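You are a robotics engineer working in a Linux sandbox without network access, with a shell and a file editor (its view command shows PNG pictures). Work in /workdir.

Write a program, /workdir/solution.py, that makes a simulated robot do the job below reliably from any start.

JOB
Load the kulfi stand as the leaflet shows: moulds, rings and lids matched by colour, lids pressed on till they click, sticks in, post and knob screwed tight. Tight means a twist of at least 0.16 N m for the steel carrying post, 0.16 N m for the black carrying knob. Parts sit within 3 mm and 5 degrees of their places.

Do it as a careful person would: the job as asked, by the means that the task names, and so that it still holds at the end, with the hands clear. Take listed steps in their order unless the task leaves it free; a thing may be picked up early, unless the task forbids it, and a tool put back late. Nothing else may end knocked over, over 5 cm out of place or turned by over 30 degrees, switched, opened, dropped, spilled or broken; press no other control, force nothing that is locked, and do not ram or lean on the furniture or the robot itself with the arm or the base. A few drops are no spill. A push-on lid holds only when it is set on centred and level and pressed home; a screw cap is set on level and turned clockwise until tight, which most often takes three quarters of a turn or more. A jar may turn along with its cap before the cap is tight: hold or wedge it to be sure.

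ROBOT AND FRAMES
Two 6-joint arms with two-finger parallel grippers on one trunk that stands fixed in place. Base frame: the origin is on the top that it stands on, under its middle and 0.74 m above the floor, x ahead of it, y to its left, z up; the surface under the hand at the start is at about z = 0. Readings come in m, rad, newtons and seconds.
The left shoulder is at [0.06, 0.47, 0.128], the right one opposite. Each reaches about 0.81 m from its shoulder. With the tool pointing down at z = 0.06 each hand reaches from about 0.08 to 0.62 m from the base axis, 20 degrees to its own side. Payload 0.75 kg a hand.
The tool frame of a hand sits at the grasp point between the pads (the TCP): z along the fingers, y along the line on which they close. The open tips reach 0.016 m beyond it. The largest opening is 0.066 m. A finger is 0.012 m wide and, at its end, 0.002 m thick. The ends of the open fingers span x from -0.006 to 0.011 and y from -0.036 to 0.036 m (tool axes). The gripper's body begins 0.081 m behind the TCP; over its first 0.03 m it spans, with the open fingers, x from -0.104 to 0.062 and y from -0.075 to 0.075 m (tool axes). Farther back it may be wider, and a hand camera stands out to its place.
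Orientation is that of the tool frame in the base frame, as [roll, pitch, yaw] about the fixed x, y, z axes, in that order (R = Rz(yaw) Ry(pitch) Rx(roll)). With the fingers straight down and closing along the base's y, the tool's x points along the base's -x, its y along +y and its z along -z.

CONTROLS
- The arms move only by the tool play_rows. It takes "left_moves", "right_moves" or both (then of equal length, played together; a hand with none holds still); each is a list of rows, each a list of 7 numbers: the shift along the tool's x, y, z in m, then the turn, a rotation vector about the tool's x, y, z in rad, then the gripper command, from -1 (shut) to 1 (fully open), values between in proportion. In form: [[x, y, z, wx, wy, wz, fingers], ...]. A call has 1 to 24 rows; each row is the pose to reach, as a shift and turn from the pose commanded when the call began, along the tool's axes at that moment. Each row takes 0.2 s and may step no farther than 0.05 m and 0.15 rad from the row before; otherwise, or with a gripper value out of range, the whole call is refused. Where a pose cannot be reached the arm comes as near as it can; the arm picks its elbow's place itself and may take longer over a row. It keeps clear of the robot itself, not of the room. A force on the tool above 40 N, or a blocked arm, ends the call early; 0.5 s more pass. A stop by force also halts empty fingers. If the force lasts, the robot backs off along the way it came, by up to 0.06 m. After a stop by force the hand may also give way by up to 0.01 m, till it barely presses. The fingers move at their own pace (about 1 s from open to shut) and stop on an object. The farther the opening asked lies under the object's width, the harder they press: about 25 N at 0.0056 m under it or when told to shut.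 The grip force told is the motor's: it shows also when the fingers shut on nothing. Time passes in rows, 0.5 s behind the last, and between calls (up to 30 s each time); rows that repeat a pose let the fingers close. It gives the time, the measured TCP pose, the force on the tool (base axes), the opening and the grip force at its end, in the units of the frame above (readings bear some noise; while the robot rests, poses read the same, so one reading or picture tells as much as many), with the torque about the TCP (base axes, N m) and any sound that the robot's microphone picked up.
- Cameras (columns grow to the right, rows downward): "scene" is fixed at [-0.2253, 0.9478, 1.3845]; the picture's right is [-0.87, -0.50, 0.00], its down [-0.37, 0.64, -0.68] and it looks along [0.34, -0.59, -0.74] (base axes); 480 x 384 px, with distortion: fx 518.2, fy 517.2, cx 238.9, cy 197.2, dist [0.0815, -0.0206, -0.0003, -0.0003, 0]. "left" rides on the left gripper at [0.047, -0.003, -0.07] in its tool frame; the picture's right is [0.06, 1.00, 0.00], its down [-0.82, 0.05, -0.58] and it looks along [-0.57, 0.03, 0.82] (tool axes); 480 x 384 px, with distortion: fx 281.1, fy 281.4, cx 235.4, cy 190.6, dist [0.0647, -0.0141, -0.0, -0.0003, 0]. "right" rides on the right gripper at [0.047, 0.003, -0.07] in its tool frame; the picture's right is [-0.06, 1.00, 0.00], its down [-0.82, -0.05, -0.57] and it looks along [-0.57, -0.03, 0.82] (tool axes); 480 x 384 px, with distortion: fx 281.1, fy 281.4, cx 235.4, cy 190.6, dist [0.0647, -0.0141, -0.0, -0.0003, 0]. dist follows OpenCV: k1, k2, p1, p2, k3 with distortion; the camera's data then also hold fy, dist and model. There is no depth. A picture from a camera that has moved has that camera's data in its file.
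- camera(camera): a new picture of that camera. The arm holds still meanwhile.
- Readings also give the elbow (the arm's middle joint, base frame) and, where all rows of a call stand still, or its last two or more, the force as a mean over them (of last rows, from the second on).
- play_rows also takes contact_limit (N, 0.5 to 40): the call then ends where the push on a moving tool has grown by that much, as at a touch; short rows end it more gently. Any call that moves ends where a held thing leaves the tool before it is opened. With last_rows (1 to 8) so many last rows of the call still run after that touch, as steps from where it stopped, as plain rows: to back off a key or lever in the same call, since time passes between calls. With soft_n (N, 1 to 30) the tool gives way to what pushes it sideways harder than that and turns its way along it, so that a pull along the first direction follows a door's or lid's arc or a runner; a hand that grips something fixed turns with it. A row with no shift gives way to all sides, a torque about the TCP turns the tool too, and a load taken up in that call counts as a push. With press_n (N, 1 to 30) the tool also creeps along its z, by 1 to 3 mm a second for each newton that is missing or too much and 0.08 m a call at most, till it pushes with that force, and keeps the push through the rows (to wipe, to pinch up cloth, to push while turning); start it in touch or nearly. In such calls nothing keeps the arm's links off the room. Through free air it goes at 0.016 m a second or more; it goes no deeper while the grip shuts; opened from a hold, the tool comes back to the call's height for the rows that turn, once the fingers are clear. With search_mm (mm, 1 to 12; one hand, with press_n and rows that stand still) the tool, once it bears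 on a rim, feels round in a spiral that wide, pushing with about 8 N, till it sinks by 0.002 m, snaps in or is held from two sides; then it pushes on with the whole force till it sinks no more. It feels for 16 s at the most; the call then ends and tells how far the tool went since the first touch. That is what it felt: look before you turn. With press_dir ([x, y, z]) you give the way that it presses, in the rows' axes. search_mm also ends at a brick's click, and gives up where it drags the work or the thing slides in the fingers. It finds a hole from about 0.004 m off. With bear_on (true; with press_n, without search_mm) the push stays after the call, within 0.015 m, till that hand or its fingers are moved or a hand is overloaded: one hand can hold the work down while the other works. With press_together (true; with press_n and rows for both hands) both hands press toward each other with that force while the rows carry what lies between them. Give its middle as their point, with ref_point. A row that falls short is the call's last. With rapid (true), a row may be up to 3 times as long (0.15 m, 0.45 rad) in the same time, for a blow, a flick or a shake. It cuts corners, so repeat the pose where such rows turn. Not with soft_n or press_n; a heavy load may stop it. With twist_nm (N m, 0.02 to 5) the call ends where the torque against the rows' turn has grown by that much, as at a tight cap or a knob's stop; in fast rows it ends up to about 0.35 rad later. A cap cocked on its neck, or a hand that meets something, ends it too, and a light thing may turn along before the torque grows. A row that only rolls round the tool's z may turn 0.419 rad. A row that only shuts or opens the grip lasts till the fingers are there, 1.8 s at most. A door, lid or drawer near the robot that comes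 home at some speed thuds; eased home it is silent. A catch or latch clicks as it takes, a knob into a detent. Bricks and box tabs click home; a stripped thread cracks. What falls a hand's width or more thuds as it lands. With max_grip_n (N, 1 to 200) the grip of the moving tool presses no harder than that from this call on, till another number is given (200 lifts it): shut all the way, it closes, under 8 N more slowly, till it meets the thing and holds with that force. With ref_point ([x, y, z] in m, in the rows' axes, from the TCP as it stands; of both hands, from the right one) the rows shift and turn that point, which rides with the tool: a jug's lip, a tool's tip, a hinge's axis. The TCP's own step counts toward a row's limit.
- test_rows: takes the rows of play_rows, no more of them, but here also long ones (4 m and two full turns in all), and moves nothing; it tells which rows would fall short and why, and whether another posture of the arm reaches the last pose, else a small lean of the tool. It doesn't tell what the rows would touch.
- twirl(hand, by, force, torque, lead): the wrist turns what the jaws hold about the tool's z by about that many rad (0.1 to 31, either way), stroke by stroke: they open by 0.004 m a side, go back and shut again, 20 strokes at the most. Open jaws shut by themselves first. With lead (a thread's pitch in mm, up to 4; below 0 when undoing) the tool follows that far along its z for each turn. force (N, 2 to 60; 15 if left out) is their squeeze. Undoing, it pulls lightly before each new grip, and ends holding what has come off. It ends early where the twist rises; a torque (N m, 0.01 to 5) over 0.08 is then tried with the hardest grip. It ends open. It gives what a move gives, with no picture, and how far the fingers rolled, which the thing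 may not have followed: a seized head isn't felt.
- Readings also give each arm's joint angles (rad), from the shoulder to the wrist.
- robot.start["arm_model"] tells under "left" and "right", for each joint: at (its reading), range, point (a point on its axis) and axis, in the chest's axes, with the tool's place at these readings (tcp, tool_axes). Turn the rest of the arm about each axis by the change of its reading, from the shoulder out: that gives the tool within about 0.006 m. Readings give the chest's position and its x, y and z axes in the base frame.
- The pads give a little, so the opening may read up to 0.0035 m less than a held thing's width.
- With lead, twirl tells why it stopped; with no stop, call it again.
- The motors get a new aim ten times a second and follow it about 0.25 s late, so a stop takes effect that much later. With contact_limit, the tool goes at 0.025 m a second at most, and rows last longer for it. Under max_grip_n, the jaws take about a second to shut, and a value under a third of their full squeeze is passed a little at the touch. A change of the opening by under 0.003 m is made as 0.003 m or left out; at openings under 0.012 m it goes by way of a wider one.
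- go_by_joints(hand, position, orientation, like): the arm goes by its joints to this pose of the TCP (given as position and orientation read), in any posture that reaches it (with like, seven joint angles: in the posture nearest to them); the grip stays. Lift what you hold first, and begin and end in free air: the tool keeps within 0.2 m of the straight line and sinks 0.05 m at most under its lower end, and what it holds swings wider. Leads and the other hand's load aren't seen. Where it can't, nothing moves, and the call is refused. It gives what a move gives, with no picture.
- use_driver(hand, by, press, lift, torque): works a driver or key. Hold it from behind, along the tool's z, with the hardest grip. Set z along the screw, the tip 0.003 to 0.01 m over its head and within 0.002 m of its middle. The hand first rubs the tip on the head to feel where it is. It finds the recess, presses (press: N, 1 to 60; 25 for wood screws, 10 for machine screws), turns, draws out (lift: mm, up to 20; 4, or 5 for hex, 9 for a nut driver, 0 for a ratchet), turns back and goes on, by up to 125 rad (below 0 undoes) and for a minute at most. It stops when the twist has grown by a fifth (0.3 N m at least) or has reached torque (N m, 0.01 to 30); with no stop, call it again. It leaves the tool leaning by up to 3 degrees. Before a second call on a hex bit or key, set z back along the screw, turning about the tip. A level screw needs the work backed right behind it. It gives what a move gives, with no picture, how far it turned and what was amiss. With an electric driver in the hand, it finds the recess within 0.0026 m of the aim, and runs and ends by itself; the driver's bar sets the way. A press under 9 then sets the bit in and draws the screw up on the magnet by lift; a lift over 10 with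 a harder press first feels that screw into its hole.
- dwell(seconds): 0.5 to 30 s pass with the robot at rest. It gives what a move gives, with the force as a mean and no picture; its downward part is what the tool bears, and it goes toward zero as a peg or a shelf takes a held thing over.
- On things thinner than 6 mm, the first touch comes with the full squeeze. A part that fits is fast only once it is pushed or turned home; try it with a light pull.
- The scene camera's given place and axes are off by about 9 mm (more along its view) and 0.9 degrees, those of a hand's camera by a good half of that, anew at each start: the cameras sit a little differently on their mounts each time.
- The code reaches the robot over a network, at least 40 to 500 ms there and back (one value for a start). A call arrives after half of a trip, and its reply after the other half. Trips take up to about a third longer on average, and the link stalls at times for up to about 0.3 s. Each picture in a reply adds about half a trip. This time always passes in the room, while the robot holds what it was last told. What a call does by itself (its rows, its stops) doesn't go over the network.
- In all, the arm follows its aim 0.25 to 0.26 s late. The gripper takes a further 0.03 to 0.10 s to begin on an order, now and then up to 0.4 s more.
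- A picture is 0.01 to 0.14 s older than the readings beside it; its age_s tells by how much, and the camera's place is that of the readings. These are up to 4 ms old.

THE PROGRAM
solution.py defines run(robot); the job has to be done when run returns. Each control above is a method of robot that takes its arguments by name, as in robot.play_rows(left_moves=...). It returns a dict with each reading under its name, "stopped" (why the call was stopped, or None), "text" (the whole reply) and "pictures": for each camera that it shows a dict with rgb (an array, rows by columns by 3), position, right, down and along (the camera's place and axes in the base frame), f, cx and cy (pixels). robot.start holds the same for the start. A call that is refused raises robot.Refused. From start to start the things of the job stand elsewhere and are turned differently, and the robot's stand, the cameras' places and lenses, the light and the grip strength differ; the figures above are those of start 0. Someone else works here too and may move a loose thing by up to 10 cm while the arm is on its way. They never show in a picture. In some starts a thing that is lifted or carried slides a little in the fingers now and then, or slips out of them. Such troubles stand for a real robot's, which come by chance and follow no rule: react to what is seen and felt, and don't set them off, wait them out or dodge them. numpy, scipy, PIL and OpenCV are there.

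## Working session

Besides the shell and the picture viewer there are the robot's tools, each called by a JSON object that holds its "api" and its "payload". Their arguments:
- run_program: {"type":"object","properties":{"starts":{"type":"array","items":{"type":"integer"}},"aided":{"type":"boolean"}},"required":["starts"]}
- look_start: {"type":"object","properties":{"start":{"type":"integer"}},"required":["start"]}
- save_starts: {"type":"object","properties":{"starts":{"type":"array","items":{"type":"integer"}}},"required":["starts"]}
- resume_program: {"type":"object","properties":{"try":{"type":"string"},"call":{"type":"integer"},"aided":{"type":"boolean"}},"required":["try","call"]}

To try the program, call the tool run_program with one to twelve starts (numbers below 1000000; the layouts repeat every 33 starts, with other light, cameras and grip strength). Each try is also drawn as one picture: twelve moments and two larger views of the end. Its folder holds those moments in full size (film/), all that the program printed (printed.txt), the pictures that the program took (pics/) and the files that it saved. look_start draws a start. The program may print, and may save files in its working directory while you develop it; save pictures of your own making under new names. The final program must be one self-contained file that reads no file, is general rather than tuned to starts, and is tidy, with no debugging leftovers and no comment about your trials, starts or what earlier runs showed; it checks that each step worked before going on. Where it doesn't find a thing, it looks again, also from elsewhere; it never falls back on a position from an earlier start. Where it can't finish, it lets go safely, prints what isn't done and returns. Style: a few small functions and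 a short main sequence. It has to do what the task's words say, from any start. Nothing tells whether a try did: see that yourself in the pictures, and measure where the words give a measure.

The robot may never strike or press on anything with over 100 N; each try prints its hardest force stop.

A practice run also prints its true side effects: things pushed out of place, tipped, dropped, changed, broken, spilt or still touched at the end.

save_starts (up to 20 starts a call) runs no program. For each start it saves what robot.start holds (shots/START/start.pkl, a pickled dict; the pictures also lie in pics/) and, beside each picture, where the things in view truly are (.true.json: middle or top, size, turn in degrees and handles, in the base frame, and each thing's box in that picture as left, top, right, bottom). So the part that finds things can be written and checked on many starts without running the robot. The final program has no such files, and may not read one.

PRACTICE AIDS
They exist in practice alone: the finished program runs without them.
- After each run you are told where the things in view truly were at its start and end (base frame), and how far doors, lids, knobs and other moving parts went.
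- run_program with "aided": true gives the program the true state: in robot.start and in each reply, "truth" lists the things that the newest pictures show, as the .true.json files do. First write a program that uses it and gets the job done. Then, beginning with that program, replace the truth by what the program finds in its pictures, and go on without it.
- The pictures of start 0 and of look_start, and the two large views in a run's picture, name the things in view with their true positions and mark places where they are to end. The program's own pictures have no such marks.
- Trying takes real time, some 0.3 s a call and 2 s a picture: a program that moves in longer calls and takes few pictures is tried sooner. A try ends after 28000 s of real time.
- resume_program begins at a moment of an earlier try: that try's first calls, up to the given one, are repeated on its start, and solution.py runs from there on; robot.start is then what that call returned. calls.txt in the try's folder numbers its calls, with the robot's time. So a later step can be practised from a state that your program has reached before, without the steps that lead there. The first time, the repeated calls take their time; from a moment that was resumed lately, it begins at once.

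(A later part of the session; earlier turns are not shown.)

```bash
cd /workdir; cat src/a_head.py src/b_arm.py src/c_vis.py
```

```text
"""Load the kulfi stand: moulds, lids, sticks, post and knob.

Both arms first calibrate their joints and hand cameras on the stand's six rings. Every part is then found by
fitting its outline in the hand pictures, measured again in the fingers, put in its place and checked there.
"""
import contextlib
import copy
import itertools

import cv2
import numpy as np
from scipy.optimize import least_squares
from scipy.spatial.transform import Rotation

UP = np.array([0.0, 0.0, 1.0])
COLOURS = ("red", "yellow", "green", "blue", "orange", "purple")  # anticlockwise round the stand


class Trouble(Exception):
    """A step did not work."""


class OutOfReach(Trouble):
    """An arm cannot get where a step needs it."""


class Missed(Trouble):
    """A part landed beside the hole or stud that it was meant for."""


# ---------------------------------------------------------------- poses (4 x 4 matrices)

def pose(position=(0, 0, 0), turn=(0, 0, 0)):
    T = np.eye(4)
    T[:3, :3] = cv2.Rodrigues(np.asarray(turn, float))[0]
    T[:3, 3] = position
    return T


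def twist(x):
    return pose(x[:3], x[3:6])


def untwist(T):
    return np.r_[T[:3, 3], Rotation.from_matrix(T[:3, :3]).as_rotvec()]


def inv(T):
    return np.linalg.inv(T)


def apply(T, points):
    return np.asarray(points) @ T[:3, :3].T + T[:3, 3]


def shifted(T, by):
    return pose(by) @ T


def norm(v):
    return np.linalg.norm(v, axis=-1)


def unit(v):
    return v / np.maximum(norm(v), 1e-12)[..., None]


def heading(angle):
    return np.stack([np.cos(angle), np.sin(angle), np.zeros_like(angle)], axis=-1)


def wrap(angle):
    return (angle + np.pi) % (2 * np.pi) - np.pi


def tool_pose(position, yaw, lean=0.0, roll=0.0):
    """Fingers down, the camera looking toward yaw, the fingers leaning that way by lean."""
    return pose(position, (0, 0, yaw)) @ pose(turn=(0, -lean, 0)) @ pose(turn=(roll, 0, 0)) @ np.diag([-1.0, 1, -1, 1])


def lean_of(T):
    return float(np.arccos(np.clip(T[2, 2], -1, 1)))


# ---------------------------------------------------------------- the arms

JOINTS = [0, 1, 3, 4, 5, 6]
FRICTION = np.array([[4.7, 0, 5, 4, 3, 7], [0, 26, 12, 0, 18, 0]]) * 1e-3  # rad a joint trails its aim; more per m of lever
SAG = np.array([0, 36, 25, 30, 20, 0]) * 1e-3  # rad it hangs below its aim, per m of lever
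JERK = np.array([0, 0, 0.4, 0, 0.6, 0])  # the share of its friction that a joint makes up by itself in a small step
STIFFNESS = np.array([63.0, 200.0, 230.0, 15.0, 82.0, 8.0])  # N m per rad
WIDEST = 0.066
REACH = 0.597  # shoulder to wrist, with the elbow still a little bent
MAST = np.array([-0.01, 0, 0.06, 0.5])  # x, y, radius, top
HAND_CORNERS = list(itertools.product((-0.104, -0.02, 0.07), (-0.075, 0, 0.075), (-0.081, -0.14))) + [(0, -0.036, 0.016), (0, 0.036, 0.016)]


def paces(rows):
    """Shares of a way that takes about that many rows, starting and ending gently."""
    steps = np.ones(1) if rows < 0.4 else np.r_[0.5, np.ones(int(rows)), 0.5]
    return np.cumsum(steps) / steps.sum()


class Arm:
    """One arm. Poses are true ones: the readings corrected by the calibration."""

    def __init__(self, robot, name):
        self.robot, self.name, self.reading = robot, name, robot.start
        model = robot.start["arm_model"][name]
        chest = np.array(robot.start["chest position"])
        self.rest = np.array(model["at"])[JOINTS]
        self.limits = np.array(model["range"])[JOINTS]
        self.points = np.array(model["point"])[JOINTS] + chest
        self.axes = unit(np.array(model["axis"])[JOINTS])
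        self.rest_tool = pose(model["tcp"] + chest, Rotation.from_matrix(np.transpose(model["tool_axes"])).as_rotvec())
        self.shoulder = self.points[1]
        self.hand_length = norm(self.rest_tool[:3, 3] - self.points[4])
        self.side = np.sign(self.shoulder[1])
        self.clockwise = np.r_[np.zeros(5), np.sign(self.axes[5] @ self.rest_tool[:3, 2])]  # the joints that roll the tool so
        self.mount = inv(self.read_tool()) @ camera_pose(robot.start["pictures"][name])
        self.errors = np.zeros(12)  # six joint offsets, then the camera's shift and turn on its mount
        self.aim = self.joints() - self.slack(self.joints())[0]
        self.opening = WIDEST
        self.balance = None
        self.load, self.held = None, None  # the part in the fingers and its pose in the tool frame
        self.sounds = ""

    def forward(self, q):
        """The tool's pose and the Jacobian."""
        T, points, axes = np.eye(4), [], []
        for point, axis, angle in zip(self.points, self.axes, q - self.rest):
            points.append(apply(T, point))
            axes.append(T[:3, :3] @ axis)
            step = pose(turn=axis * angle)
            step[:3, 3] = point - step[:3, :3] @ point
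            T = T @ step
        T = T @ self.rest_tool
        return T, np.vstack([np.cross(axes, T[:3, 3] - np.array(points)).T, np.transpose(axes)])

    def stretch(self, T):
        return norm(T[:3, 3] - self.hand_length * T[:3, 2] - self.shoulder)

    def roomy(self, T):
        """Whether hand and wrist keep their distance from the arm's own foot and from the camera mast."""
        if norm(apply(T, HAND_CORNERS)[:, :2] - MAST[:2]).min() < MAST[2] + 0.025:
            return False
        wrist = T[:3, 3] - self.hand_length * T[:3, 2] - self.shoulder
        askew = norm(untwist(inv(tool_pose(T[:3, 3], self.bearing(T[:3, 3]))) @ T)[3:])
        needed = 0.138 + min(0.25 * askew, 0.085 if T[2, 3] < 0.08 else 0.035)
        return norm(wrist[:2]) > 0.09 and norm(wrist) > 0.17 and norm(T[:2, 3] - self.shoulder[:2]) > needed

    def slack(self, q):
        """How far each joint sags from its aim in that posture, and how far it sticks either way."""
        lever = self.forward(q)[1][2]
        return -SAG * lever, FRICTION[0] + FRICTION[1] * np.abs(lever)

    def bearing(self, position):
        return np.arctan2(position[1] - self.shoulder[1], position[0] - self.shoulder[0])

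    def solve(self, T, near=None):
        """The joint readings at which the tool is truly at T, or None. A straight wrist gives a little in angle."""
        if self.stretch(T) > REACH + 0.006:
            return None
        waist = self.bearing(T[:3, 3] - self.hand_length * T[:3, 2])
        q = np.array([self.axes[0, 2] * waist, 0.1, 1.2, 0, 0.8, 0] if near is None else near)
        weight, calm = np.array([1, 1, 1, 0.1, 0.1, 0.1]), np.array([0, 0, 0, 1e-5, 0, 0])
        for _ in range(60):
            now, J = self.forward(q + self.errors[:6])
            miss, J = np.r_[T[:3, 3] - now[:3, 3], untwist(T @ inv(now))[3:]], J * weight[:, None]
            step = np.linalg.solve(J.T @ J + np.diag(calm + 1e-5), J.T @ (miss * weight) - calm * q)
            q = q + step / max(1.0, np.abs(step).max() / 0.3)
            if np.abs(step).max() < 1e-4:
                break
        inside = (q > self.limits[:, 0] + 0.04).all() and (q < self.limits[:, 1] - 0.04).all()
        return q if inside and norm(miss[:3]) < 3e-4 and norm(miss[3:]) < 0.06 else None

    def value(self, key):
        return np.array(self.reading[f"{self.name}_{key}"])

    def joints(self):
        return self.value("joint angles")[JOINTS]

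    def read_tool(self):
        return pose(self.value("position"), Rotation.from_euler("xyz", self.value("orientation")).as_rotvec())

    def tool(self, q=None):
        """The tool's pose now, or at joints near the present ones."""
        now = self.joints()
        return self.forward((now if q is None else q) + self.errors[:6])[0] @ inv(self.forward(now)[0]) @ self.read_tool()

    def rows_for(self, a, b):
        step = untwist(inv(self.forward(a)[0]) @ self.forward(b)[0])
        return 1 + int(max(norm(step[:3]) / 0.046, norm(step[3:]) / 0.142))

    def play(self, aims, touching=False, **options):
        """Sends joint aims as rows; tells why the arm was stopped, if it was. In free air, learns where its aim lies."""
        aims = [q for a, b in zip([self.aim, *aims], aims) for q in np.linspace(a, b, self.rows_for(a, b) + 1)[1:]]
        for first in range(0, len(aims), 24):
            back, batch, expected = inv(self.forward(self.aim)[0]), aims[first:first + 24], self.joints()
            rows = [[*untwist(back @ self.forward(q)[0]).tolist(), 2 * self.opening / WIDEST - 1] for q in batch]
            try:
                self.reading = self.robot.play_rows(**{self.name + "_moves": rows}, **options)
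            except self.robot.Refused as refusal:
                raise Trouble(str(refusal)) from refusal
            self.sounds += self.reading.get("heard", "")
            if self.reading["stopped"]:
                self.aim = self.joints()
                return self.reading["stopped"]
            for aim in batch:
                sag, stick = self.slack(aim)
                expected = np.clip(expected, aim + sag - stick, aim + sag + stick)
            self.aim = batch[-1] + (0 if touching else 0.6 * (self.joints() - expected))
        return None

    def line(self, B, step, start=None):
        """Joint readings, a row apart, on the straight way to B; None if out of reach."""
        q = self.joints() if start is None else start
        A, path = self.forward(q + self.errors[:6])[0], []
        way = untwist(inv(A) @ B)
        for share in paces(max(norm(way[:3]) / step, norm(way[3:]) / 0.09)):
            q = self.solve(A @ twist(share * way), q)
            if q is None:
                return None
            path.append(q)
        return path

    def swing(self, goal, start=None):
        """Joint readings, a row apart, on the straight way in joint space."""
        start = self.joints() if start is None else start
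        fine = [self.forward(q)[0] for q in np.linspace(start, goal, 9)]
        moves = np.array([untwist(inv(a) @ b) for a, b in zip(fine, fine[1:])])
        rows = max(8 * norm(moves[:, :3]).max() / 0.036, 8 * norm(moves[:, 3:]).max() / 0.11, np.abs(goal - start).max() / 0.15)
        return [start + share * (goal - start) for share in paces(rows)]

    def follow(self, path, **options):
        """Goes along a path, each joint's aim leading it by its friction."""
        if path is None:
            raise OutOfReach(f"the {self.name} arm cannot reach")
        aims, last = [], self.joints()
        lead = self.aim - last + self.slack(last)[0]
        for q in path:
            going, (sag, stick) = np.abs(q - last) > 0.0015, self.slack(q)
            lead = np.where(going, np.sign(q - last) * stick, lead)
            aims.append(q + lead - sag)
            last = np.where(going, q, last)
        return self.play(aims, **options)

    def move(self, T, step=0.025, **options):
        if self.follow(self.line(T, step), **options):
            raise Trouble(f"the {self.name} hand met something or lost its load")

    def go(self, T):
        goal = self.solve(T)
        return self.follow(None if goal is None else self.swing(goal))

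    def sunk(self, T, point):
        """The joints as they are, but the shoulder turned till that point of the tool is as high as T puts it."""
        q = self.joints()
        for _ in range(3):
            now = apply(self.tool(q), point)
            q[1] += (apply(T, point)[2] - now[2]) / (apply(self.tool(q + [0, 1e-3, 0, 0, 0, 0]), point) - now)[2] * 1e-3
        return q

    def settle(self, T, point, within, ahead=False):
        """Corrects until that point of the tool lies where T puts it; or, ahead, will do so once the shoulder sinks."""
        for attempt in range(10):
            q = self.sunk(T, point) if ahead else self.joints()
            miss = apply(T, point) - apply(self.tool(q), point)
            if norm(miss * [1, 1, 0.6]) < within * (1 + 0.15 * attempt):
                break
            change = self.correction(q, T, point, ahead)
            sag, stick = self.slack(self.joints())
            self.play([np.where(change != 0, self.joints() + change + np.sign(change) * stick * (1 - JERK) - sag, self.aim)])

    def correction(self, q, T, point, ahead):
        """A small step from q toward T that moves as few joints as it can."""
        now, J = self.tool(q), self.forward(q + self.errors[:6])[1]
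        J[:3] += np.cross(J[3:].T, apply(now, point) - now[:3, 3]).T
        weight = np.array([1, 1, 0 if ahead else 0.6, 0.04, 0.04, 0.02])
        miss = np.r_[apply(T, point) - apply(now, point), untwist(T @ inv(now))[3:]] * weight
        J, best = J * weight[:, None], (np.inf, None)
        for used in itertools.product((False, True), repeat=6):
            part = J * used
            change = np.linalg.solve(part.T @ part + 2e-4 * np.eye(6), part.T @ miss)
            cost = norm(miss - J @ change) ** 2 + 0.002 ** 2 * (part ** 2).sum()
            if any(used) and not (ahead and used[1]) and cost < best[0]:
                best = cost, change
        return best[1]

    def over(self, T, gap):
        """The pose from which the shoulder alone sinks the tool by gap to T."""
        q = self.solve(T, self.joints())
        if q is None:
            raise OutOfReach(f"the {self.name} arm cannot reach")
        q[1] += gap / self.forward(q)[1][2, 1]
        return self.forward(q + self.errors[:6])[0]

    def sink(self, T, point, step=0.003, **options):
        """Lowers that point to the height T gives it by the shoulder alone, which moves it straight down."""
        start, goal = self.joints(), self.sunk(T, point)
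        rows = norm(self.tool(goal)[:3, 3] - self.tool()[:3, 3]) / step
        return self.follow([start + share * (goal - start) for share in paces(rows)], touching=True, **options)

    def press(self, force):
        """Changes the downward push at the pads by that much, bending the aim as the load will bend the joints."""
        bend = self.forward(self.joints() + self.errors[:6])[1][2] * -force / STIFFNESS
        return self.play([self.aim + bend] * 2, touching=True)

    def ease(self):
        """Takes away whatever push the arm still exerts."""
        return self.play(np.linspace(self.aim, self.joints() - self.slack(self.joints())[0], 4)[1:], touching=True)

    def twist_felt(self):
        """The torque against a clockwise turn of the tool, joint friction included."""
        torques = [self.robot.dwell(seconds=0.5)[self.name + "_torque"] for _ in range(2)] + [self.value("torque")]
        return -float(np.mean(torques, axis=0) @ self.read_tool()[:3, 2])

    def set_fingers(self, opening):
        self.opening = float(np.clip(opening, 0, WIDEST))
        self.play([self.aim], touching=True)

    def look(self):
        return View(self.robot.camera(camera=self.name)["pictures"][self.name], self)


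# ---------------------------------------------------------------- pictures and outlines

TABLE_COLOUR = np.array([160.0, 126.0, 114.0])
PAINTS = {  # hue from, to; saturation from, to; brightness from, to; after white balance on the table
    "red": (-14, 10, 0.52, 1, 35, 999),
    "orange": (12, 30, 0.70, 1, 75, 999),
    "yellow": (33, 58, 0.60, 1, 50, 999),
    "green": (80, 155, 0.25, 1, 25, 999),
    "blue": (198, 238, 0.27, 1, 30, 999),
    "purple": (255, 330, 0.25, 1, 28, 999),
    "kulfi": (29, 52, 0.30, 0.60, 70, 999),
    "white": (-30, 330, 0, 0.20, 115, 999),
    "black": (-30, 330, 0, 0.40, 0, 58),
    "grey": (-30, 330, 0, 0.17, 0, 120),
    "steel": (-30, 330, 0, 0.21, 62, 999),
    "dull": (-30, 330, 0, 0.23, 30, 999),
    "wood": (18, 36, 0.45, 0.75, 55, 190),
    "table": (-2, 22, 0.20, 0.40, 85, 215),
}
ANY = ("any",)  # one paint all over, of no particular colour
FINGER_OUTLINE = np.array([(10, -1.2, 15), (-3, -1.2, 15), (-25, -1, -60), (-25, 100, -60), (3, 100, 15), (3, 32, 15)]) * 1e-3


def camera_pose(picture):
    axes = np.transpose([picture["right"], picture["down"], picture["along"]])
    return pose(picture["position"], Rotation.from_matrix(axes).as_rotvec())


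def sample(image, pixels, outside=0):
    pixels = np.asarray(pixels, np.float32)
    return cv2.remap(image, pixels[..., 0], pixels[..., 1], cv2.INTER_LINEAR, borderValue=outside)


class View:
    """A hand camera's picture, with the camera's true pose and the things that may hide others in it."""

    def __init__(self, picture, arm):
        self.arm, self.lens, self.q = arm, picture, arm.joints()
        self.given = inv(arm.forward(self.q)[0]) @ camera_pose(picture)
        self.width = float(arm.value("width"))
        self.update()
        self.rgb = cv2.GaussianBlur(picture["rgb"].astype(np.float32), (0, 0), 0.7)
        self.rgb *= self.white_balance()
        self.hsv = cv2.cvtColor(self.rgb, cv2.COLOR_RGB2HSV)
        self.hsv[..., 0] = (self.hsv[..., 0] + 30) % 360 - 30
        self.masks, self.things = {}, []
        self.clear = self.beside_fingers()

    def update(self):
        """Takes the poses of tool and camera from the arm's calibration as it stands now."""
        T, self.jacobian = self.arm.forward(self.q + self.arm.errors[:6])
        self.tool = T @ self.given @ inv(self.arm.mount)
        self.camera = T @ self.given @ twist(self.arm.errors[6:])

    def white_balance(self):
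        """Channel gains that give the table its usual colour; kept from earlier where little table shows."""
        pixels = self.rgb[::4, ::4].reshape(-1, 3) + 1
        tint, usual = np.log(pixels[:, ::2] / pixels[:, 1:2]), np.log(TABLE_COLOUR[::2] / TABLE_COLOUR[1])
        centre = usual if self.arm.balance is None else usual - np.log(self.arm.balance[::2] / self.arm.balance[1])
        for spread in (0.14, 0.1, 0.07, 0.05) if self.arm.balance is None else (0.05,):
            table = (norm(tint - centre) < spread) & (pixels[:, 1] > 60)
            centre = np.median(tint[table], axis=0) if table.any() else centre
        if table.mean() > 0.15:
            self.arm.balance = (TABLE_COLOUR / np.median(pixels[table], axis=0)).astype(np.float32)
        return 1.0 if self.arm.balance is None else self.arm.balance

    def beside_fingers(self):
        """1 where the picture is not taken up by the fingers."""
        clear = np.ones(self.rgb.shape[:2], np.float32)
        for side in (-1, 1):
            corners = self.project(apply(self.tool, (FINGER_OUTLINE + [0, self.width / 2, 0]) * [1, side, 1]))
            cv2.fillPoly(clear, [np.round(corners).astype(np.int32)], 0)
        return clear

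    def mask(self, *paints):
        for paint in paints:
            if paint not in self.masks:
                low, high = np.reshape(PAINTS[paint], (3, 2)).T
                self.masks[paint] = ((self.hsv >= low) & (self.hsv <= high)).all(axis=2).astype(np.float32)
        return np.maximum.reduce([self.masks[paint] for paint in paints]) * self.clear

    def project(self, points):
        local = (np.asarray(points) - self.camera[:3, 3]) @ self.camera[:3, :3]
        flat = local[..., :2] / np.maximum(local[..., 2:], 1e-3)
        r2, lens = np.minimum((flat ** 2).sum(-1, keepdims=True), 2.0), self.lens
        flat = flat * (1 + lens["dist"][0] * r2 + lens["dist"][1] * r2 ** 2)
        return flat * [lens["f"], lens["fy"]] + [lens["cx"], lens["cy"]]

    def edges(self, paints, pixels, normals, span):
        """Where the paints end (with none, the sharpest edge) along each normal, to a fraction of a pixel; and which were found."""
        steps = np.arange(-span - 6, span + 6.1, 0.5)
        line = pixels[:, None] + normals[:, None] * steps[:, None]
        rgb, clear = sample(self.rgb, line), sample(self.clear, line) > 0.99

        def at(values, offset):
            return values[:, 12 + offset:len(steps) - 12 + offset]

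        before, slope, after = (norm(at(rgb, i + 1) - at(rgb, i - 1)) for i in (-1, 0, 1))
        score = slope * (slope >= before) * (slope >= after) * at(clear, -5) * at(clear, 5)
        score *= np.exp(-0.5 * (steps[12:-12] / span) ** 2)
        if paints and paints != ANY:
            inside = sample(self.mask(*paints), line)
            score *= np.maximum.reduce([at(inside, -3), at(inside, -5), 0.7 * at(inside, -8), 0.5 * at(inside, -12)])
            score *= 1 - np.minimum(at(inside, 3), at(inside, 6))
        best = np.arange(len(score)), score.argmax(axis=1)
        a, b, c = before[best], slope[best], after[best]
        offset = steps[best[1] + 12] + 0.25 * (a - c) / np.minimum(a - 2 * b + c, -1e-6)
        found = score[best] > 2.5
        return pixels + normals * np.where(found, offset, 0)[:, None], found


class Cone:
    """A round piece of a thing, or a hole: radii r0 and r1 at heights z0 and z1. With paints None it only hides others."""

    def __init__(self, paints, z0, r0, z1, r1, hole=False, at=(0, 0, 0)):
        self.paints, self.z0, self.r0, self.z1, self.r1, self.hole, self.at = paints, z0, r0, z1, r1, hole, np.array(at)

    def outline(self, eye):
        """Points of the outline as seen from eye, the direction it runs in, and the way out of the material."""
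        eye, slope = eye - self.at, (self.r1 - self.r0) / (self.z1 - self.z0)
        out = heading(np.linspace(0, 2 * np.pi, 48 if self.r1 > 0.01 else 20, endpoint=False))
        level = self.r0 + slope * (eye[2] - self.z0)
        low = ((out @ eye > level) != self.hole) == (eye[2] > (self.z0 + self.z1) / 2)
        points = out * np.where(low, self.r0, self.r1)[:, None] + np.outer(np.where(low, self.z0, self.z1), UP)
        along = np.cross(UP, out)
        if not self.hole and norm(eye[:2]) > abs(level):
            share = np.linspace(0, 1, int((self.z1 - self.z0) / 0.003) + 2)[1:-1, None]
            for sign in (-1, 1):
                way = heading(np.arctan2(eye[1], eye[0]) + sign * np.arccos(level / norm(eye[:2])))
                a, b = way * self.r0 + UP * self.z0, way * self.r1 + UP * self.z1
                points, out = np.vstack([points, a + share * (b - a)]), np.vstack([out, 0 * share + way])
                along = np.vstack([along, 0 * share + unit(b - a)])
        return points + self.at, along, (slope * UP - out if self.hole else out - slope * UP)

    def covers(self, eye, points, paints):
        """Which of the points this piece hides; if it has their paints, also those it stands behind."""
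        share = np.linspace(0, 1, 12)[:, None]
        far = (self.z0 + share * (self.z1 - self.z0) - eye[2]) / (points[:, 2] - eye[2] + 1e-9)
        across = (eye - self.at)[:2] + far[..., None] * (points - eye)[:, :2]
        within = norm(across) < self.r0 + share * (self.r1 - self.r0) - 1e-4
        return (within & (far > 0) & ((far < 1) | (self.paints == paints != ()))).any(axis=0)


class Edge:
    """A straight edge that hides nothing and is never hidden."""

    paints, hole = (), True

    def __init__(self, a, b):
        self.points = np.linspace(a, b, 20)[2:-2]

    def outline(self, eye):
        along = np.gradient(self.points, axis=0)
        return self.points, unit(along), unit(np.cross(along, self.points - eye))


def trace(view, shape, T, span, others):
    """Pairs the shape's outline with edges in the picture: model points, edge pixels, normals, and how many should show."""
    eye, pieces, shown = apply(inv(T), view.camera[:3, 3]), [(np.zeros((0, 3)), np.zeros((0, 2)), np.zeros((0, 2)))], 0
    for cone in (cone for cone in shape if cone.paints is not None):
        points, along, out = cone.outline(eye)
        bare = sample(view.clear, view.project(apply(T, points))[None])[0] > 0.99
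        for cones, S in [(shape * (not cone.hole), np.eye(4))] + [(cones, inv(P) @ T) for cones, P in others]:
            for other in cones:
                if other is not cone and not other.hole and bare.any():
                    bare &= ~other.covers(apply(S, eye), apply(S, points), () if cone.hole else cone.paints)
        if bare.any():
            points, along, out = points[bare], along[bare], out[bare]
            pixels = view.project(apply(T, points))
            normals = unit(view.project(apply(T, points + 1e-5 * along)) - pixels)[:, ::-1] * [1, -1]
            normals *= np.sign(((view.project(apply(T, points + 1e-5 * out)) - pixels) * normals).sum(1))[:, None]
            edge, found = view.edges(cone.paints, pixels, normals, span)
            shown += len(points)
            pieces.append((points[found], edge[found], normals[found]))
    return (*(np.concatenate(x) for x in zip(*pieces)), shown)


class Fit:
    """A shape's pose fitted to its outline in some views.

    play: how far each freedom may give, turning about the height pivot. own: the things that the shape stands for.
    """

    def __init__(self, views, shape, T, play, spans=(8, 5, 3, 2), pivot=0.0, own=()):
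        play, x = np.maximum(play, 1e-7), np.zeros(6)
        before, after = T @ pose(pivot * UP), pose(-pivot * UP)

        def misses(x):
            S = before @ twist(x) @ after
            return np.concatenate([((view.project(apply(S, points)) - edge) * normals).sum(1)
                                   for view, (points, edge, normals, _) in zip(views, traces)])

        for span in spans:
            traces = [trace(view, shape, before @ twist(x) @ after, span,
                            [(thing.body, P) for thing, P in view.things if thing not in own]) for view in views]
            for scale in (span / 2, span / 4, span / 5):
                miss = misses(x)
                J = np.transpose([(misses(x + d) - miss) / 1e-6 for d in 1e-6 * np.eye(6)])
                weight = 1 / (1 + (miss / scale) ** 2)
                self.information = J.T @ (J * weight[:, None])
                x = x - np.linalg.solve(self.information + np.diag(play ** -2.0), J.T @ (miss * weight) + x / play ** 2)
        self.shape, self.pose, self.change = shape, before @ twist(x) @ after, x
        self.count = int((np.abs(misses(x)) < 0.4 * spans[-1]).sum())
        self.share = self.count / max(1, sum(t[3] for t in traces))
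```

```bash
cd /workdir; cat src/d_stand.py src/e_parts.py src/f_plan.py
```

```text
# ---------------------------------------------------------------- the stand and the calibration

RING_SPREAD, RING_TOP = 0.068, 0.047
RING_PLACES = dict(zip(COLOURS, RING_SPREAD * heading(np.arange(6) * np.pi / 3)))
RINGS = [Cone((colour,), RING_TOP - 0.0074, r0, RING_TOP, r1, hole, at) for colour, at in RING_PLACES.items()
         for r0, r1, hole in ((0.0248, 0.0248, False), (0.0177, 0.0183, True))]
PAD_CORNERS = np.array([(8.3, 33.27, 16), (-2.2, 33.27, 16), (-7.3, 33.27, -14)]) * 1e-3
PAD_EDGES = [Edge(a * side, b * side) for a, b in zip(PAD_CORNERS, PAD_CORNERS[1:]) for side in ([1, 1, 1], [1, -1, 1])]
ERROR_SIZES = np.r_[0.025, 0.01, 0.01, 0.06, 0.04, 0.07, [0.007] * 3, [0.01] * 3]
CELL = 0.003


def floor_grid(centre, half, height):
    """A level square of points, CELL apart, indexed by x and then y."""
    steps = np.arange(-half, half + 1e-9, CELL)
    return np.stack(np.meshgrid(steps + centre[0], steps + centre[1], [height], indexing="ij"), axis=-1)[:, :, 0]


def band(inner, outer):
    """A kernel that averages over the ring between two radii."""
    steps = np.arange(-int(outer / CELL), int(outer / CELL) + 1) * CELL
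    radius = np.hypot(*np.meshgrid(steps, steps))
    kernel = ((radius >= inner) & (radius <= outer)).astype(np.float32)
    return kernel / kernel.sum()


def colour_pattern(view, near, half, heights):
    """Where the six colours best lie round a middle, each at its height: that pose, and each colour's point and pixel."""
    grid, pixels, scores = floor_grid(near, half + 0.1, 0), [], []
    for colour, height in zip(COLOURS, heights):
        pixels.append(view.project(grid + height * UP))
        flat, hollow = sample(view.mask(colour), pixels[-1]), 0.3 * (height < RING_TOP)
        scores.append(cv2.filter2D(flat, -1, band(0.017, 0.026)) - hollow * cv2.filter2D(flat, -1, band(0, 0.012)))
    slack = [cv2.dilate(score, np.ones((5, 5))) + 0.2 * score for score in scores]
    best = (2, None, None)
    for yaw in np.radians(np.arange(0, 360, 5)):
        cells = np.round(RING_SPREAD * heading(yaw + np.arange(6) * np.pi / 3)[:, :2] / CELL).astype(int)
        total = sum(np.roll(score, -cell, axis=(0, 1)) for score, cell in zip(slack, cells))[33:-33, 33:-33]
        if total.max() > best[0]:
            middle = np.add(np.unravel_index(total.argmax(), total.shape), 33)
            best = total.max(), pose(grid[tuple(middle)], (0, 0, yaw)), middle + cells
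    if best[1] is None:
        return None, []
    pairs = []
    for score, pixel, (i, j), place, height in zip(scores, pixels, best[2], RING_PLACES.values(), heights):
        patch = score[i - 4:i + 5, j - 4:j + 5]
        if patch.max() > 0.4:
            pairs.append((place + height * UP, pixel[i - 4:i + 5, j - 4:j + 5][np.unravel_index(patch.argmax(), patch.shape)]))
    return best[1], pairs


def spot_stand(view, near, half, heights, play):
    """The stand's rough pose in one view, from the pattern of its colours; or None."""
    start, pairs = colour_pattern(view, near, half, heights)
    if len(pairs) < 3:
        return None
    model, seen = map(np.array, zip(*pairs))
    x = least_squares(lambda x: np.r_[(view.project(apply(start @ twist(x), model)) - seen).ravel(), x / play],
                      np.zeros(6), loss="soft_l1", f_scale=2, x_scale=play).x
    return start @ twist(x)


def sight_stand(view, near, half):
    """The empty stand fitted in one view with all six freedoms, or None."""
    rough = spot_stand(view, near, half, [RING_TOP - 0.003] * 6, np.r_[0.03, 0.03, 0.015, 0.06, 0.06, 0.2] / 2)
    if rough is not None:
        fit = Fit([view], RINGS, rough, np.r_[[0.03] * 3, [0.15] * 3], spans=(6, 5, 4, 3, 2))
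        if fit.count > 170 and fit.share > 0.5:
            return fit
    return None


def sight_fingers(views):
    """The open fingers fitted in what the views have in common."""
    view = copy.copy(views[0])
    view.rgb, view.clear = np.median([view.rgb for view in views], axis=0), np.ones_like(view.clear)
    fit = Fit([view], PAD_EDGES, view.tool, np.r_[[0.004] * 3, [0.008] * 3], spans=(14, 8, 4, 2))
    return view, fit, inv(view.camera) @ fit.pose


def motion_of(T, point):
    """Turns a small shift of a point and turn about it, in base axes, into a twist of the frame T."""
    R, lever = T[:3, :3].T, np.cross(np.eye(3), T[:3, 3] - point).T
    return np.block([[R, R @ lever], [np.zeros((3, 3)), R]])


def adjust(arms, sightings):
    """Fits the arms' errors and the stand's place to the sightings; gives the stand's pose and each misfit."""
    prior = np.r_[np.tile(ERROR_SIZES, len(arms)), 1, 1, 1] ** -2.0
    first = sightings[0][1].pose
    stand = pose(first[:3, 3] * [1, 1, 0], (0, 0, np.arctan2(first[1, 0], first[0, 0])))
    for round_ in range(12):
        H, misfits = np.diag(prior), []
        gradient = prior * np.r_[np.concatenate([arm.errors for arm in arms]), 0, 0, 0]
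        for view, fit, seen in sightings:
            view.update()
            J, first_column = np.zeros((6, len(prior))), 12 * arms.index(view.arm)
            J[:, first_column + 6:first_column + 12] = motion_of(seen, np.zeros(3))
            target, noise = view.tool, (0.00005, 0.01)
            if fit.shape is RINGS:
                J[:, first_column:first_column + 6] = motion_of(stand, view.tool[:3, 3]) @ view.jacobian
                J[[0, 1, 5], [-3, -2, -1]] = -1
                target, noise = stand, (0.0004, 0.001)
            weight = inv(0.25 * inv(fit.information) + np.diag(np.repeat(noise, 3) ** 2))
            miss = untwist(inv(target) @ view.camera @ seen)
            misfits.append(np.sqrt(miss @ weight @ miss))
            weight /= 1 + (misfits[-1] / 5) ** 2 * (round_ > 2)
            H, gradient = H + J.T @ weight @ J, gradient + J.T @ weight @ miss
        step = -np.linalg.solve(H, gradient)
        for arm, change in zip(arms, step[:-3].reshape(-1, 12)):
            arm.errors = arm.errors + change
        stand = stand @ pose((step[-3], step[-2], 0), (0, 0, step[-1]))
    return stand, np.array(misfits)


def eye_on(arm, point, distance, yaw, lean, roll=0.0, ray=(-0.24, 0, 0.97)):
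    """The tool pose whose camera sees the point along that ray (tool axes), yaw counted from the shoulder."""
    T = tool_pose((0, 0, 0), arm.bearing(point) + yaw, lean, roll)
    return shifted(T, point - apply(T, arm.mount[:3, 3] + distance * np.array(ray)))


def parked(arm):
    place = arm.shoulder * [1, 1, 0] + [0.3, 0.04 * arm.side, 0.27]
    return tool_pose(place, arm.bearing(place), 0.15)


def find_stand(arm):
    """Looks over the middle of the table until the stand shows."""
    for x, y in ((0.33, 0), (0.25, 0.08), (0.41, 0.08), (0.41, -0.08), (0.25, -0.08), (0.17, 0)):
        arm.go(eye_on(arm, np.array([x, y, 0.0]), 0.42, 0, 0.3))
        view = arm.look()
        fit = sight_stand(view, (x, y), 0.2)
        if fit:
            return view, fit, inv(view.camera) @ fit.pose
    raise Trouble("the stand is nowhere to be seen")


def calibration_poses(arm, centre):
    """Views of the stand from wrist postures that differ as much as the reach allows."""
    for yaw, lean, roll in ((0, 0.75, 0), (0.6, 0.5, 0.3), (1.4, 0.3, 0.1), (0.7, 0.2, -0.35), (0, -0.25, 0),
                            (-0.7, 0.2, 0.35), (-1.4, 0.3, -0.1), (-0.6, 0.5, -0.3), (0, 0.3, 0)):
        for extra, distance in itertools.product(np.arange(0, 0.7, 0.07), (0.25, 0.29, 0.33, 0.38)):
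            T = eye_on(arm, centre + RING_TOP * UP, distance, yaw, lean, roll)
            T = pose(centre) @ pose(turn=-extra * heading(arm.bearing(centre) + np.pi / 2)) @ pose(-centre) @ T
            if T[2, 3] > 0.185 and arm.stretch(T) < REACH - 0.005 and arm.solve(T) is not None:
                yield T
                break


def calibrate(table):
    """Calibrates both arms on the stand and notes where it is."""
    arms, sightings = table.arms, []
    for arm in arms:
        arm.errors = np.zeros(12)
    for arm, other in (arms, arms[::-1]):
        other.go(parked(other))
        table.busy = arm
        sightings.append(find_stand(arm))
        stand, _ = adjust(arms, sightings)
        for T in calibration_poses(arm, stand[:3, 3]):
            arm.go(T)
            view = arm.look()
            fit = sight_stand(view, stand[:2, 3], 0.07)
            if fit:
                sightings.append((view, fit, inv(view.camera) @ fit.pose))
                stand, _ = adjust(arms, sightings)
        views = [view for view, *_ in sightings if view.arm is arm]
        sightings.append(sight_fingers(views))
        stand, misfits = adjust(arms, sightings)
        if len(views) < 5 or (misfits > 12).sum() > 2:
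            raise Trouble("its pictures do not agree")
    table.stand.found = stand


# ---------------------------------------------------------------- the parts and how to find them

PITCH = 0.00125 / (2 * np.pi)  # m per rad


def lathed(paints, *profile):
    """The cones of a round thing, from its heights and radii in mm."""
    profile = np.array(profile) * 1e-3
    return [Cone(paints, *a, *b) for a, b in zip(profile, profile[1:])]


class Part:
    """A round part; its frame is at the middle of its foot.

    grip: the height at which it is held. depth: how far it is lifted to come free. entry: how high above its place
    it meets what it goes onto. probes: each a height, two radii, paints, and whether they show there.
    """

    usual_lean = 0.2  # rad that the fingers like to lean as they hold it
    wobble, sway = 0.0, 0.06  # rad that it may tilt where it stands, and in the fingers
    stands, rest = True, 0.0  # whether it can stand on the bare table, and how high its foot lies at the start
    leeway = 0.0018  # about how far it may be off and still go in
    held_shape = mounted_shape = None

    def __init__(self, name, host=None, seat=(0, 0, 0)):
        self.name, self.host, self.seat = name, host, pose(seat)
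        self.found, self.done, self.misses = None, False, 0

    @property
    def pose(self):
        return self.host.pose @ self.seat if self.done else self.found

    @property
    def place(self):
        return self.host.pose @ self.seat

    @property
    def body(self):
        return self.held_shape or self.shape

    def awkwardness(self, lean):
        return 1.5 * abs(lean - self.usual_lean)

    def point(self, height):
        return apply(self.pose, height * UP)


class Stand(Part):
    height, radius, shape = 0.05, 0.098, RINGS[::2]

    def __init__(self, found):
        super().__init__("stand")
        self.found = found


class Mould(Part):
    height, radius, grip, width, depth, entry = 0.095, 0.0215, 0.077, 0.0415, 0.05, 0.039
    rest = 0.003

    def __init__(self, colour, stand):
        super().__init__(colour + " mould", stand, RING_PLACES[colour] + 0.0085 * UP)
        self.colour, paints = colour, (colour,)
        self.shape = lathed(paints, (0, 13), (72, 21.15), (95, 21.05))
        self.shape.append(Cone(paints, 0.0867, 0.0197, 0.095, 0.0195, hole=True))
        self.probes = [(0.091, 0.006, 0.013, ("kulfi",), True), (0.098, 0.018, 0.0225, paints, True),
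                       (0.055, 0, 0.013, (colour, "kulfi"), True)]


class Lid(Part):
    height, radius, grip, width, depth, entry = 0.014, 0.0245, 0.011, 0.049, 0.02, 0.008
    sway = 0.015

    def __init__(self, mould):
        super().__init__(mould.colour + " lid", mould, 0.0867 * UP)
        self.colour, paints = mould.colour, (mould.colour,)
        self.shape = lathed(paints, (0, 24.2), (14, 24.5))
        self.probes = [(0.01, 0.014, 0.022, paints, True), (0.012, 0.007, 0.014, paints, True),
                       (0.01, 0.03, 0.036, paints, False)]


class Stick(Part):
    height, radius, grip, width, depth, entry = 0.089, 0.0075, 0.071, 0.0128, 0.035, 0.052
    wobble, sway, stands, rest = 0.03, 0.02, False, 0.0065

    def __init__(self, lid):
        super().__init__(lid.colour + " mould's stick", lid, -0.038 * UP)
        shaft, handle = [(0, 0.4), (3.3, 2.7), (51.6, 2.7)], [(51.7, 7.6), (54, 7.6), (54.1, 6.6), (85.1, 6.6), (89, 4.5)]
        self.shape = lathed(("dull",), *shaft, *handle) + lathed(None, (-1, 12), (28, 12))
        self.held_shape = lathed(ANY, *shaft, *handle)
        self.probes = [(0.091, 0, 0.004, ("white",), True), (0.065, 0, 0.004, ("white",), True),
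                       (0.078, 0.018, 0.024, ("white",), False), (0.026, 0.012, 0.024, ("wood",), True)]


class Screwed(Part):
    """A part that goes down a thread of that length."""

    usual_lean, leeway, thread, turned, stalls, tight = 0.0, 0.001, 0.0, 0.0, 0, False

    @property
    def on_thread(self):
        return shifted(self.place, max(0.0, self.thread - self.turned * PITCH) * UP)


class Post(Screwed):
    height, radius, grip, width, depth, entry = 0.119, 0.0135, 0.094, 0.026, 0.025, 0.0156
    stands, rest, thread = False, 0.0045, 0.005

    def __init__(self, stand):
        super().__init__("post", stand, 0.055 * UP)
        self.shape = lathed(("steel",), (104.5, 13.2), (105, 13.2))
        self.mounted_shape = lathed((), (104.5, 13.2), (105, 13.2)) + lathed(None, (106, 4), (119, 4))
        self.held_shape = (lathed(("dull",), (104.5, 13.2), (105, 13.2)) + lathed((), (18.7, 12), (18.9, 12))
                           + lathed((), (24.2, 6.8), (24.4, 6.8)) + lathed(None, (106, 4), (119, 4))
                           + lathed(None, (25.5, 6.6), (50, 6.6), (86, 6.6), (86.1, 13.2), (103, 13.2)))
        self.probes = [(0.111, 0, 0.011, ("steel",), True), (0.111, 0.019, 0.025, ("steel",), False),
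                       (0.026, 0.015, 0.03, ("wood",), True), (0.026, 0.056, 0.065, ("wood",), False)]


class Knob(Screwed):
    height, radius, grip, width, depth, entry = 0.024, 0.017, 0.011, 0.0335, 0.02, 0.014
    sway, thread = 0.01, 0.0077

    def __init__(self, post):
        super().__init__("knob", post, 0.1054 * UP)
        self.shape = lathed(ANY, (0, 16.9), (21.6, 16.9), (23.6, 15))
        self.probes = [(0.018, 0, 0.015, ("black", "grey"), True), (0.015, 0.026, 0.033, ("table", "wood"), True),
                       (0.015, 0.024, 0.03, ("black", "grey"), False)]


def likely_places(part, views, centre, half):
    """The places where the views best match the part's probes, with their scores, best first."""
    floor, total, seen = floor_grid(centre, half, 0), 0, 0
    for view in views:
        match, shown = 1, 1
        for height, inner, outer, paints, wanted in part.probes:
            pixels = view.project(floor + height * UP)
            share = cv2.filter2D(sample(view.mask(*paints), pixels), -1, band(inner, outer))
            match, shown = match * (share if wanted else 1 - share), shown * sample(view.clear, pixels)
        weight = cv2.erode(shown, np.ones((9, 9))) * norm(floor - view.camera[:3, 3]) ** -4
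        total, seen = total + weight * match, seen + weight
    score = (total / (seen + 8)).astype(np.float32)
    peaks = (score == cv2.dilate(score, np.ones((15, 15)))) & (score > 0.05)
    order = np.argsort(-score[peaks])
    return list(zip(floor[peaks][order], score[peaks][order]))


# ---------------------------------------------------------------- room for the hand

PAD = np.array([0.003, 0.0, 0.008])  # the point between the pads that is set on a part's axis
BACK = pose((0, 0, -0.06))  # from a grasp to the look before it


def hand_points(opening):
    """Points on the fingers and on the gripper's body, in the tool frame."""
    share = np.linspace(0, 1, 12)[:, None, None]
    tip = np.array([(x, y, 0.016) for x in (-0.004, 0.009) for y in (0, 0.003)])
    root = np.array([(x, y, -0.081) for x in (-0.03, 0.035) for y in (0.004, 0.042)])
    finger = (tip + share * (root - tip)).reshape(-1, 3) + [0, opening / 2, 0]
    across = np.linspace(-0.075, 0.075, 13)
    body = [(x, y, -0.081) for x in np.linspace(-0.104, 0.062, 14) for y in across]
    flank = [(0.062, y, z) for z in (-0.096, -0.111) for y in across]
    camera = [(x, y, -0.066) for x in (0.04, 0.056) for y in (-0.012, 0, 0.012)]
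    return np.vstack([finger, finger * [1, -1, 1], body, flank, camera])


def bulk(arm):
    """Points on the hand and on its load, in the tool frame."""
    if arm.load is None:
        return hand_points(arm.opening)
    rim = arm.load.radius * heading(np.arange(8) * np.pi / 4)
    return np.vstack([hand_points(arm.load.width), apply(arm.held, np.vstack([rim, rim + arm.load.height * UP]))])


def clearance(points, obstacles):
    """The least distance from points to upright cylinders."""
    gap = norm(points[:, None, :2] - obstacles[:, :2]) - obstacles[:, 2]
    return float(np.maximum(gap, points[:, None, 2] - obstacles[:, 3]).min())


def hold(part, lean, across=PAD[0]):
    """The part's pose in the tool frame when it is gripped with that lean."""
    return inv(tool_pose(part.grip * UP, 0, lean) @ pose((-across, 0, -PAD[2])))


def facing(place, yaw):
    return place @ pose(turn=(0, 0, yaw - np.arctan2(place[1, 0], place[0, 0])))


def holding(place, yaw, held):
    """The tool pose that has the held part at that place."""
    return facing(place, yaw) @ inv(held)


def stance(arm, part, place, held, obstacles, opening, rise, spare=0.01):
    """The best way to turn the hand for the part at that place and up to rise above it: its cost and yaw."""
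    best, points = (np.inf, None), hand_points(opening)
    for turn in sorted(np.arange(-2.4, 2.5, 0.3), key=abs):
        if 0.3 * abs(turn) > best[0]:
            break
        yaw = arm.bearing(place[:3, 3]) + turn
        T = holding(place, yaw, held)
        poses = [T, shifted(T, rise * UP), T @ BACK]
        if max(arm.stretch(S) for S in poses) > REACH - spare or not all(map(arm.roomy, poses)):
            continue
        q = arm.solve(T)
        if q is None or any(arm.solve(S, q) is None for S in poses[1:]):
            continue
        swept = np.vstack([apply(T @ pose((0, 0, -back)), points) for back in (0, 0.02, 0.04, 0.06)])
        room = min(clearance(swept, obstacles), apply(T, points[96:])[:, 2].min() - 0.004)
        cost = 0.3 * abs(turn) + 2 * max(0, 0.3 - abs(q[4])) + 60 * max(0, 0.012 - room) + 600 * max(0, 0.003 - room)
        cost += 100 * max(0, max(map(arm.stretch, poses)) - REACH + 0.01)
        if cost < best[0]:
            best = cost, yaw
    return best


def hover(arm, T, points, height):
    """T raised till the points are that high, and tilted if the arm cannot reach it otherwise."""
    foot, axis = apply(T, points[apply(T, points)[:, 2].argmin()]), heading(arm.bearing(T[:3, 3]) - np.pi / 2)
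    for tilt in sorted(np.arange(-0.8, 1.0, 0.06), key=abs):
        S = pose(foot, tilt * axis) @ pose(-foot) @ T
        S = shifted(S, max(0.0, height - apply(S, points)[:, 2].min()) * UP)
        if arm.stretch(S) < REACH and arm.roomy(S) and arm.solve(S) is not None:
            return S
    raise OutOfReach(f"the {arm.name} arm cannot reach over there")


def crossing(arm, start, goal, points, height, splits=2):
    """A swing from joints to joints, bent upward where it would dip, and away from the mast."""
    path = arm.swing(goal, start)
    poses = [arm.forward(q + arm.errors[:6])[0] for q in path]
    close = min(clearance(apply(T, HAND_CORNERS), MAST[None]) for T in poses) < 0.015
    if splits and (close or min(apply(T, points)[:, 2].min() for T in poses) < height - 0.01):
        T = poses[len(poses) // 2]
        middle = arm.solve(hover(arm, shifted(T, close * 0.06 * unit(T[:3, 3] * [1, 1, 0])), points, height + 0.005))
        return crossing(arm, start, middle, points, height, splits - 1) + crossing(arm, middle, goal, points, height, splits - 1)
    return path


def travel(arm, T, height):
    """Goes to T by way of a height that clears everything."""
    points, path = bulk(arm), [arm.joints()]
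    if apply(arm.tool(), points)[:, 2].min() < height - 0.01:
        path += arm.line(hover(arm, arm.tool(), points, height), 0.03) or []
    above = hover(arm, T, points, height)
    path += crossing(arm, path[-1], arm.solve(above), points, height)
    down = [] if np.allclose(above, T) else arm.line(T, 0.025, path[-1])
    if arm.follow(None if down is None else path[1:] + down):
        raise Trouble(f"the {arm.name} hand met something or lost its load")


def overview(arm, point, height, ray=(-0.24, 0, 0.97), lean=0.0, turn=0.0, distance=0.16):
    """A pose from which the point shows along that ray, with the hand and its load above that height."""
    for change, share in itertools.product(sorted(np.arange(-0.7, 1.1, 0.07), key=abs), (1, 0.5, 0)):
        T = eye_on(arm, point, distance, turn * share, lean + change, ray=ray)
        back = -T[:3, :3] @ ray
        T = shifted(T, back * max(0.0, height - apply(T, bulk(arm))[:, 2].min()) / max(back[2], 0.1))
        if arm.stretch(T) < REACH - 0.005 and arm.roomy(T) and arm.solve(T) is not None:
            return T
    raise OutOfReach(f"the {arm.name} arm cannot look there")
```

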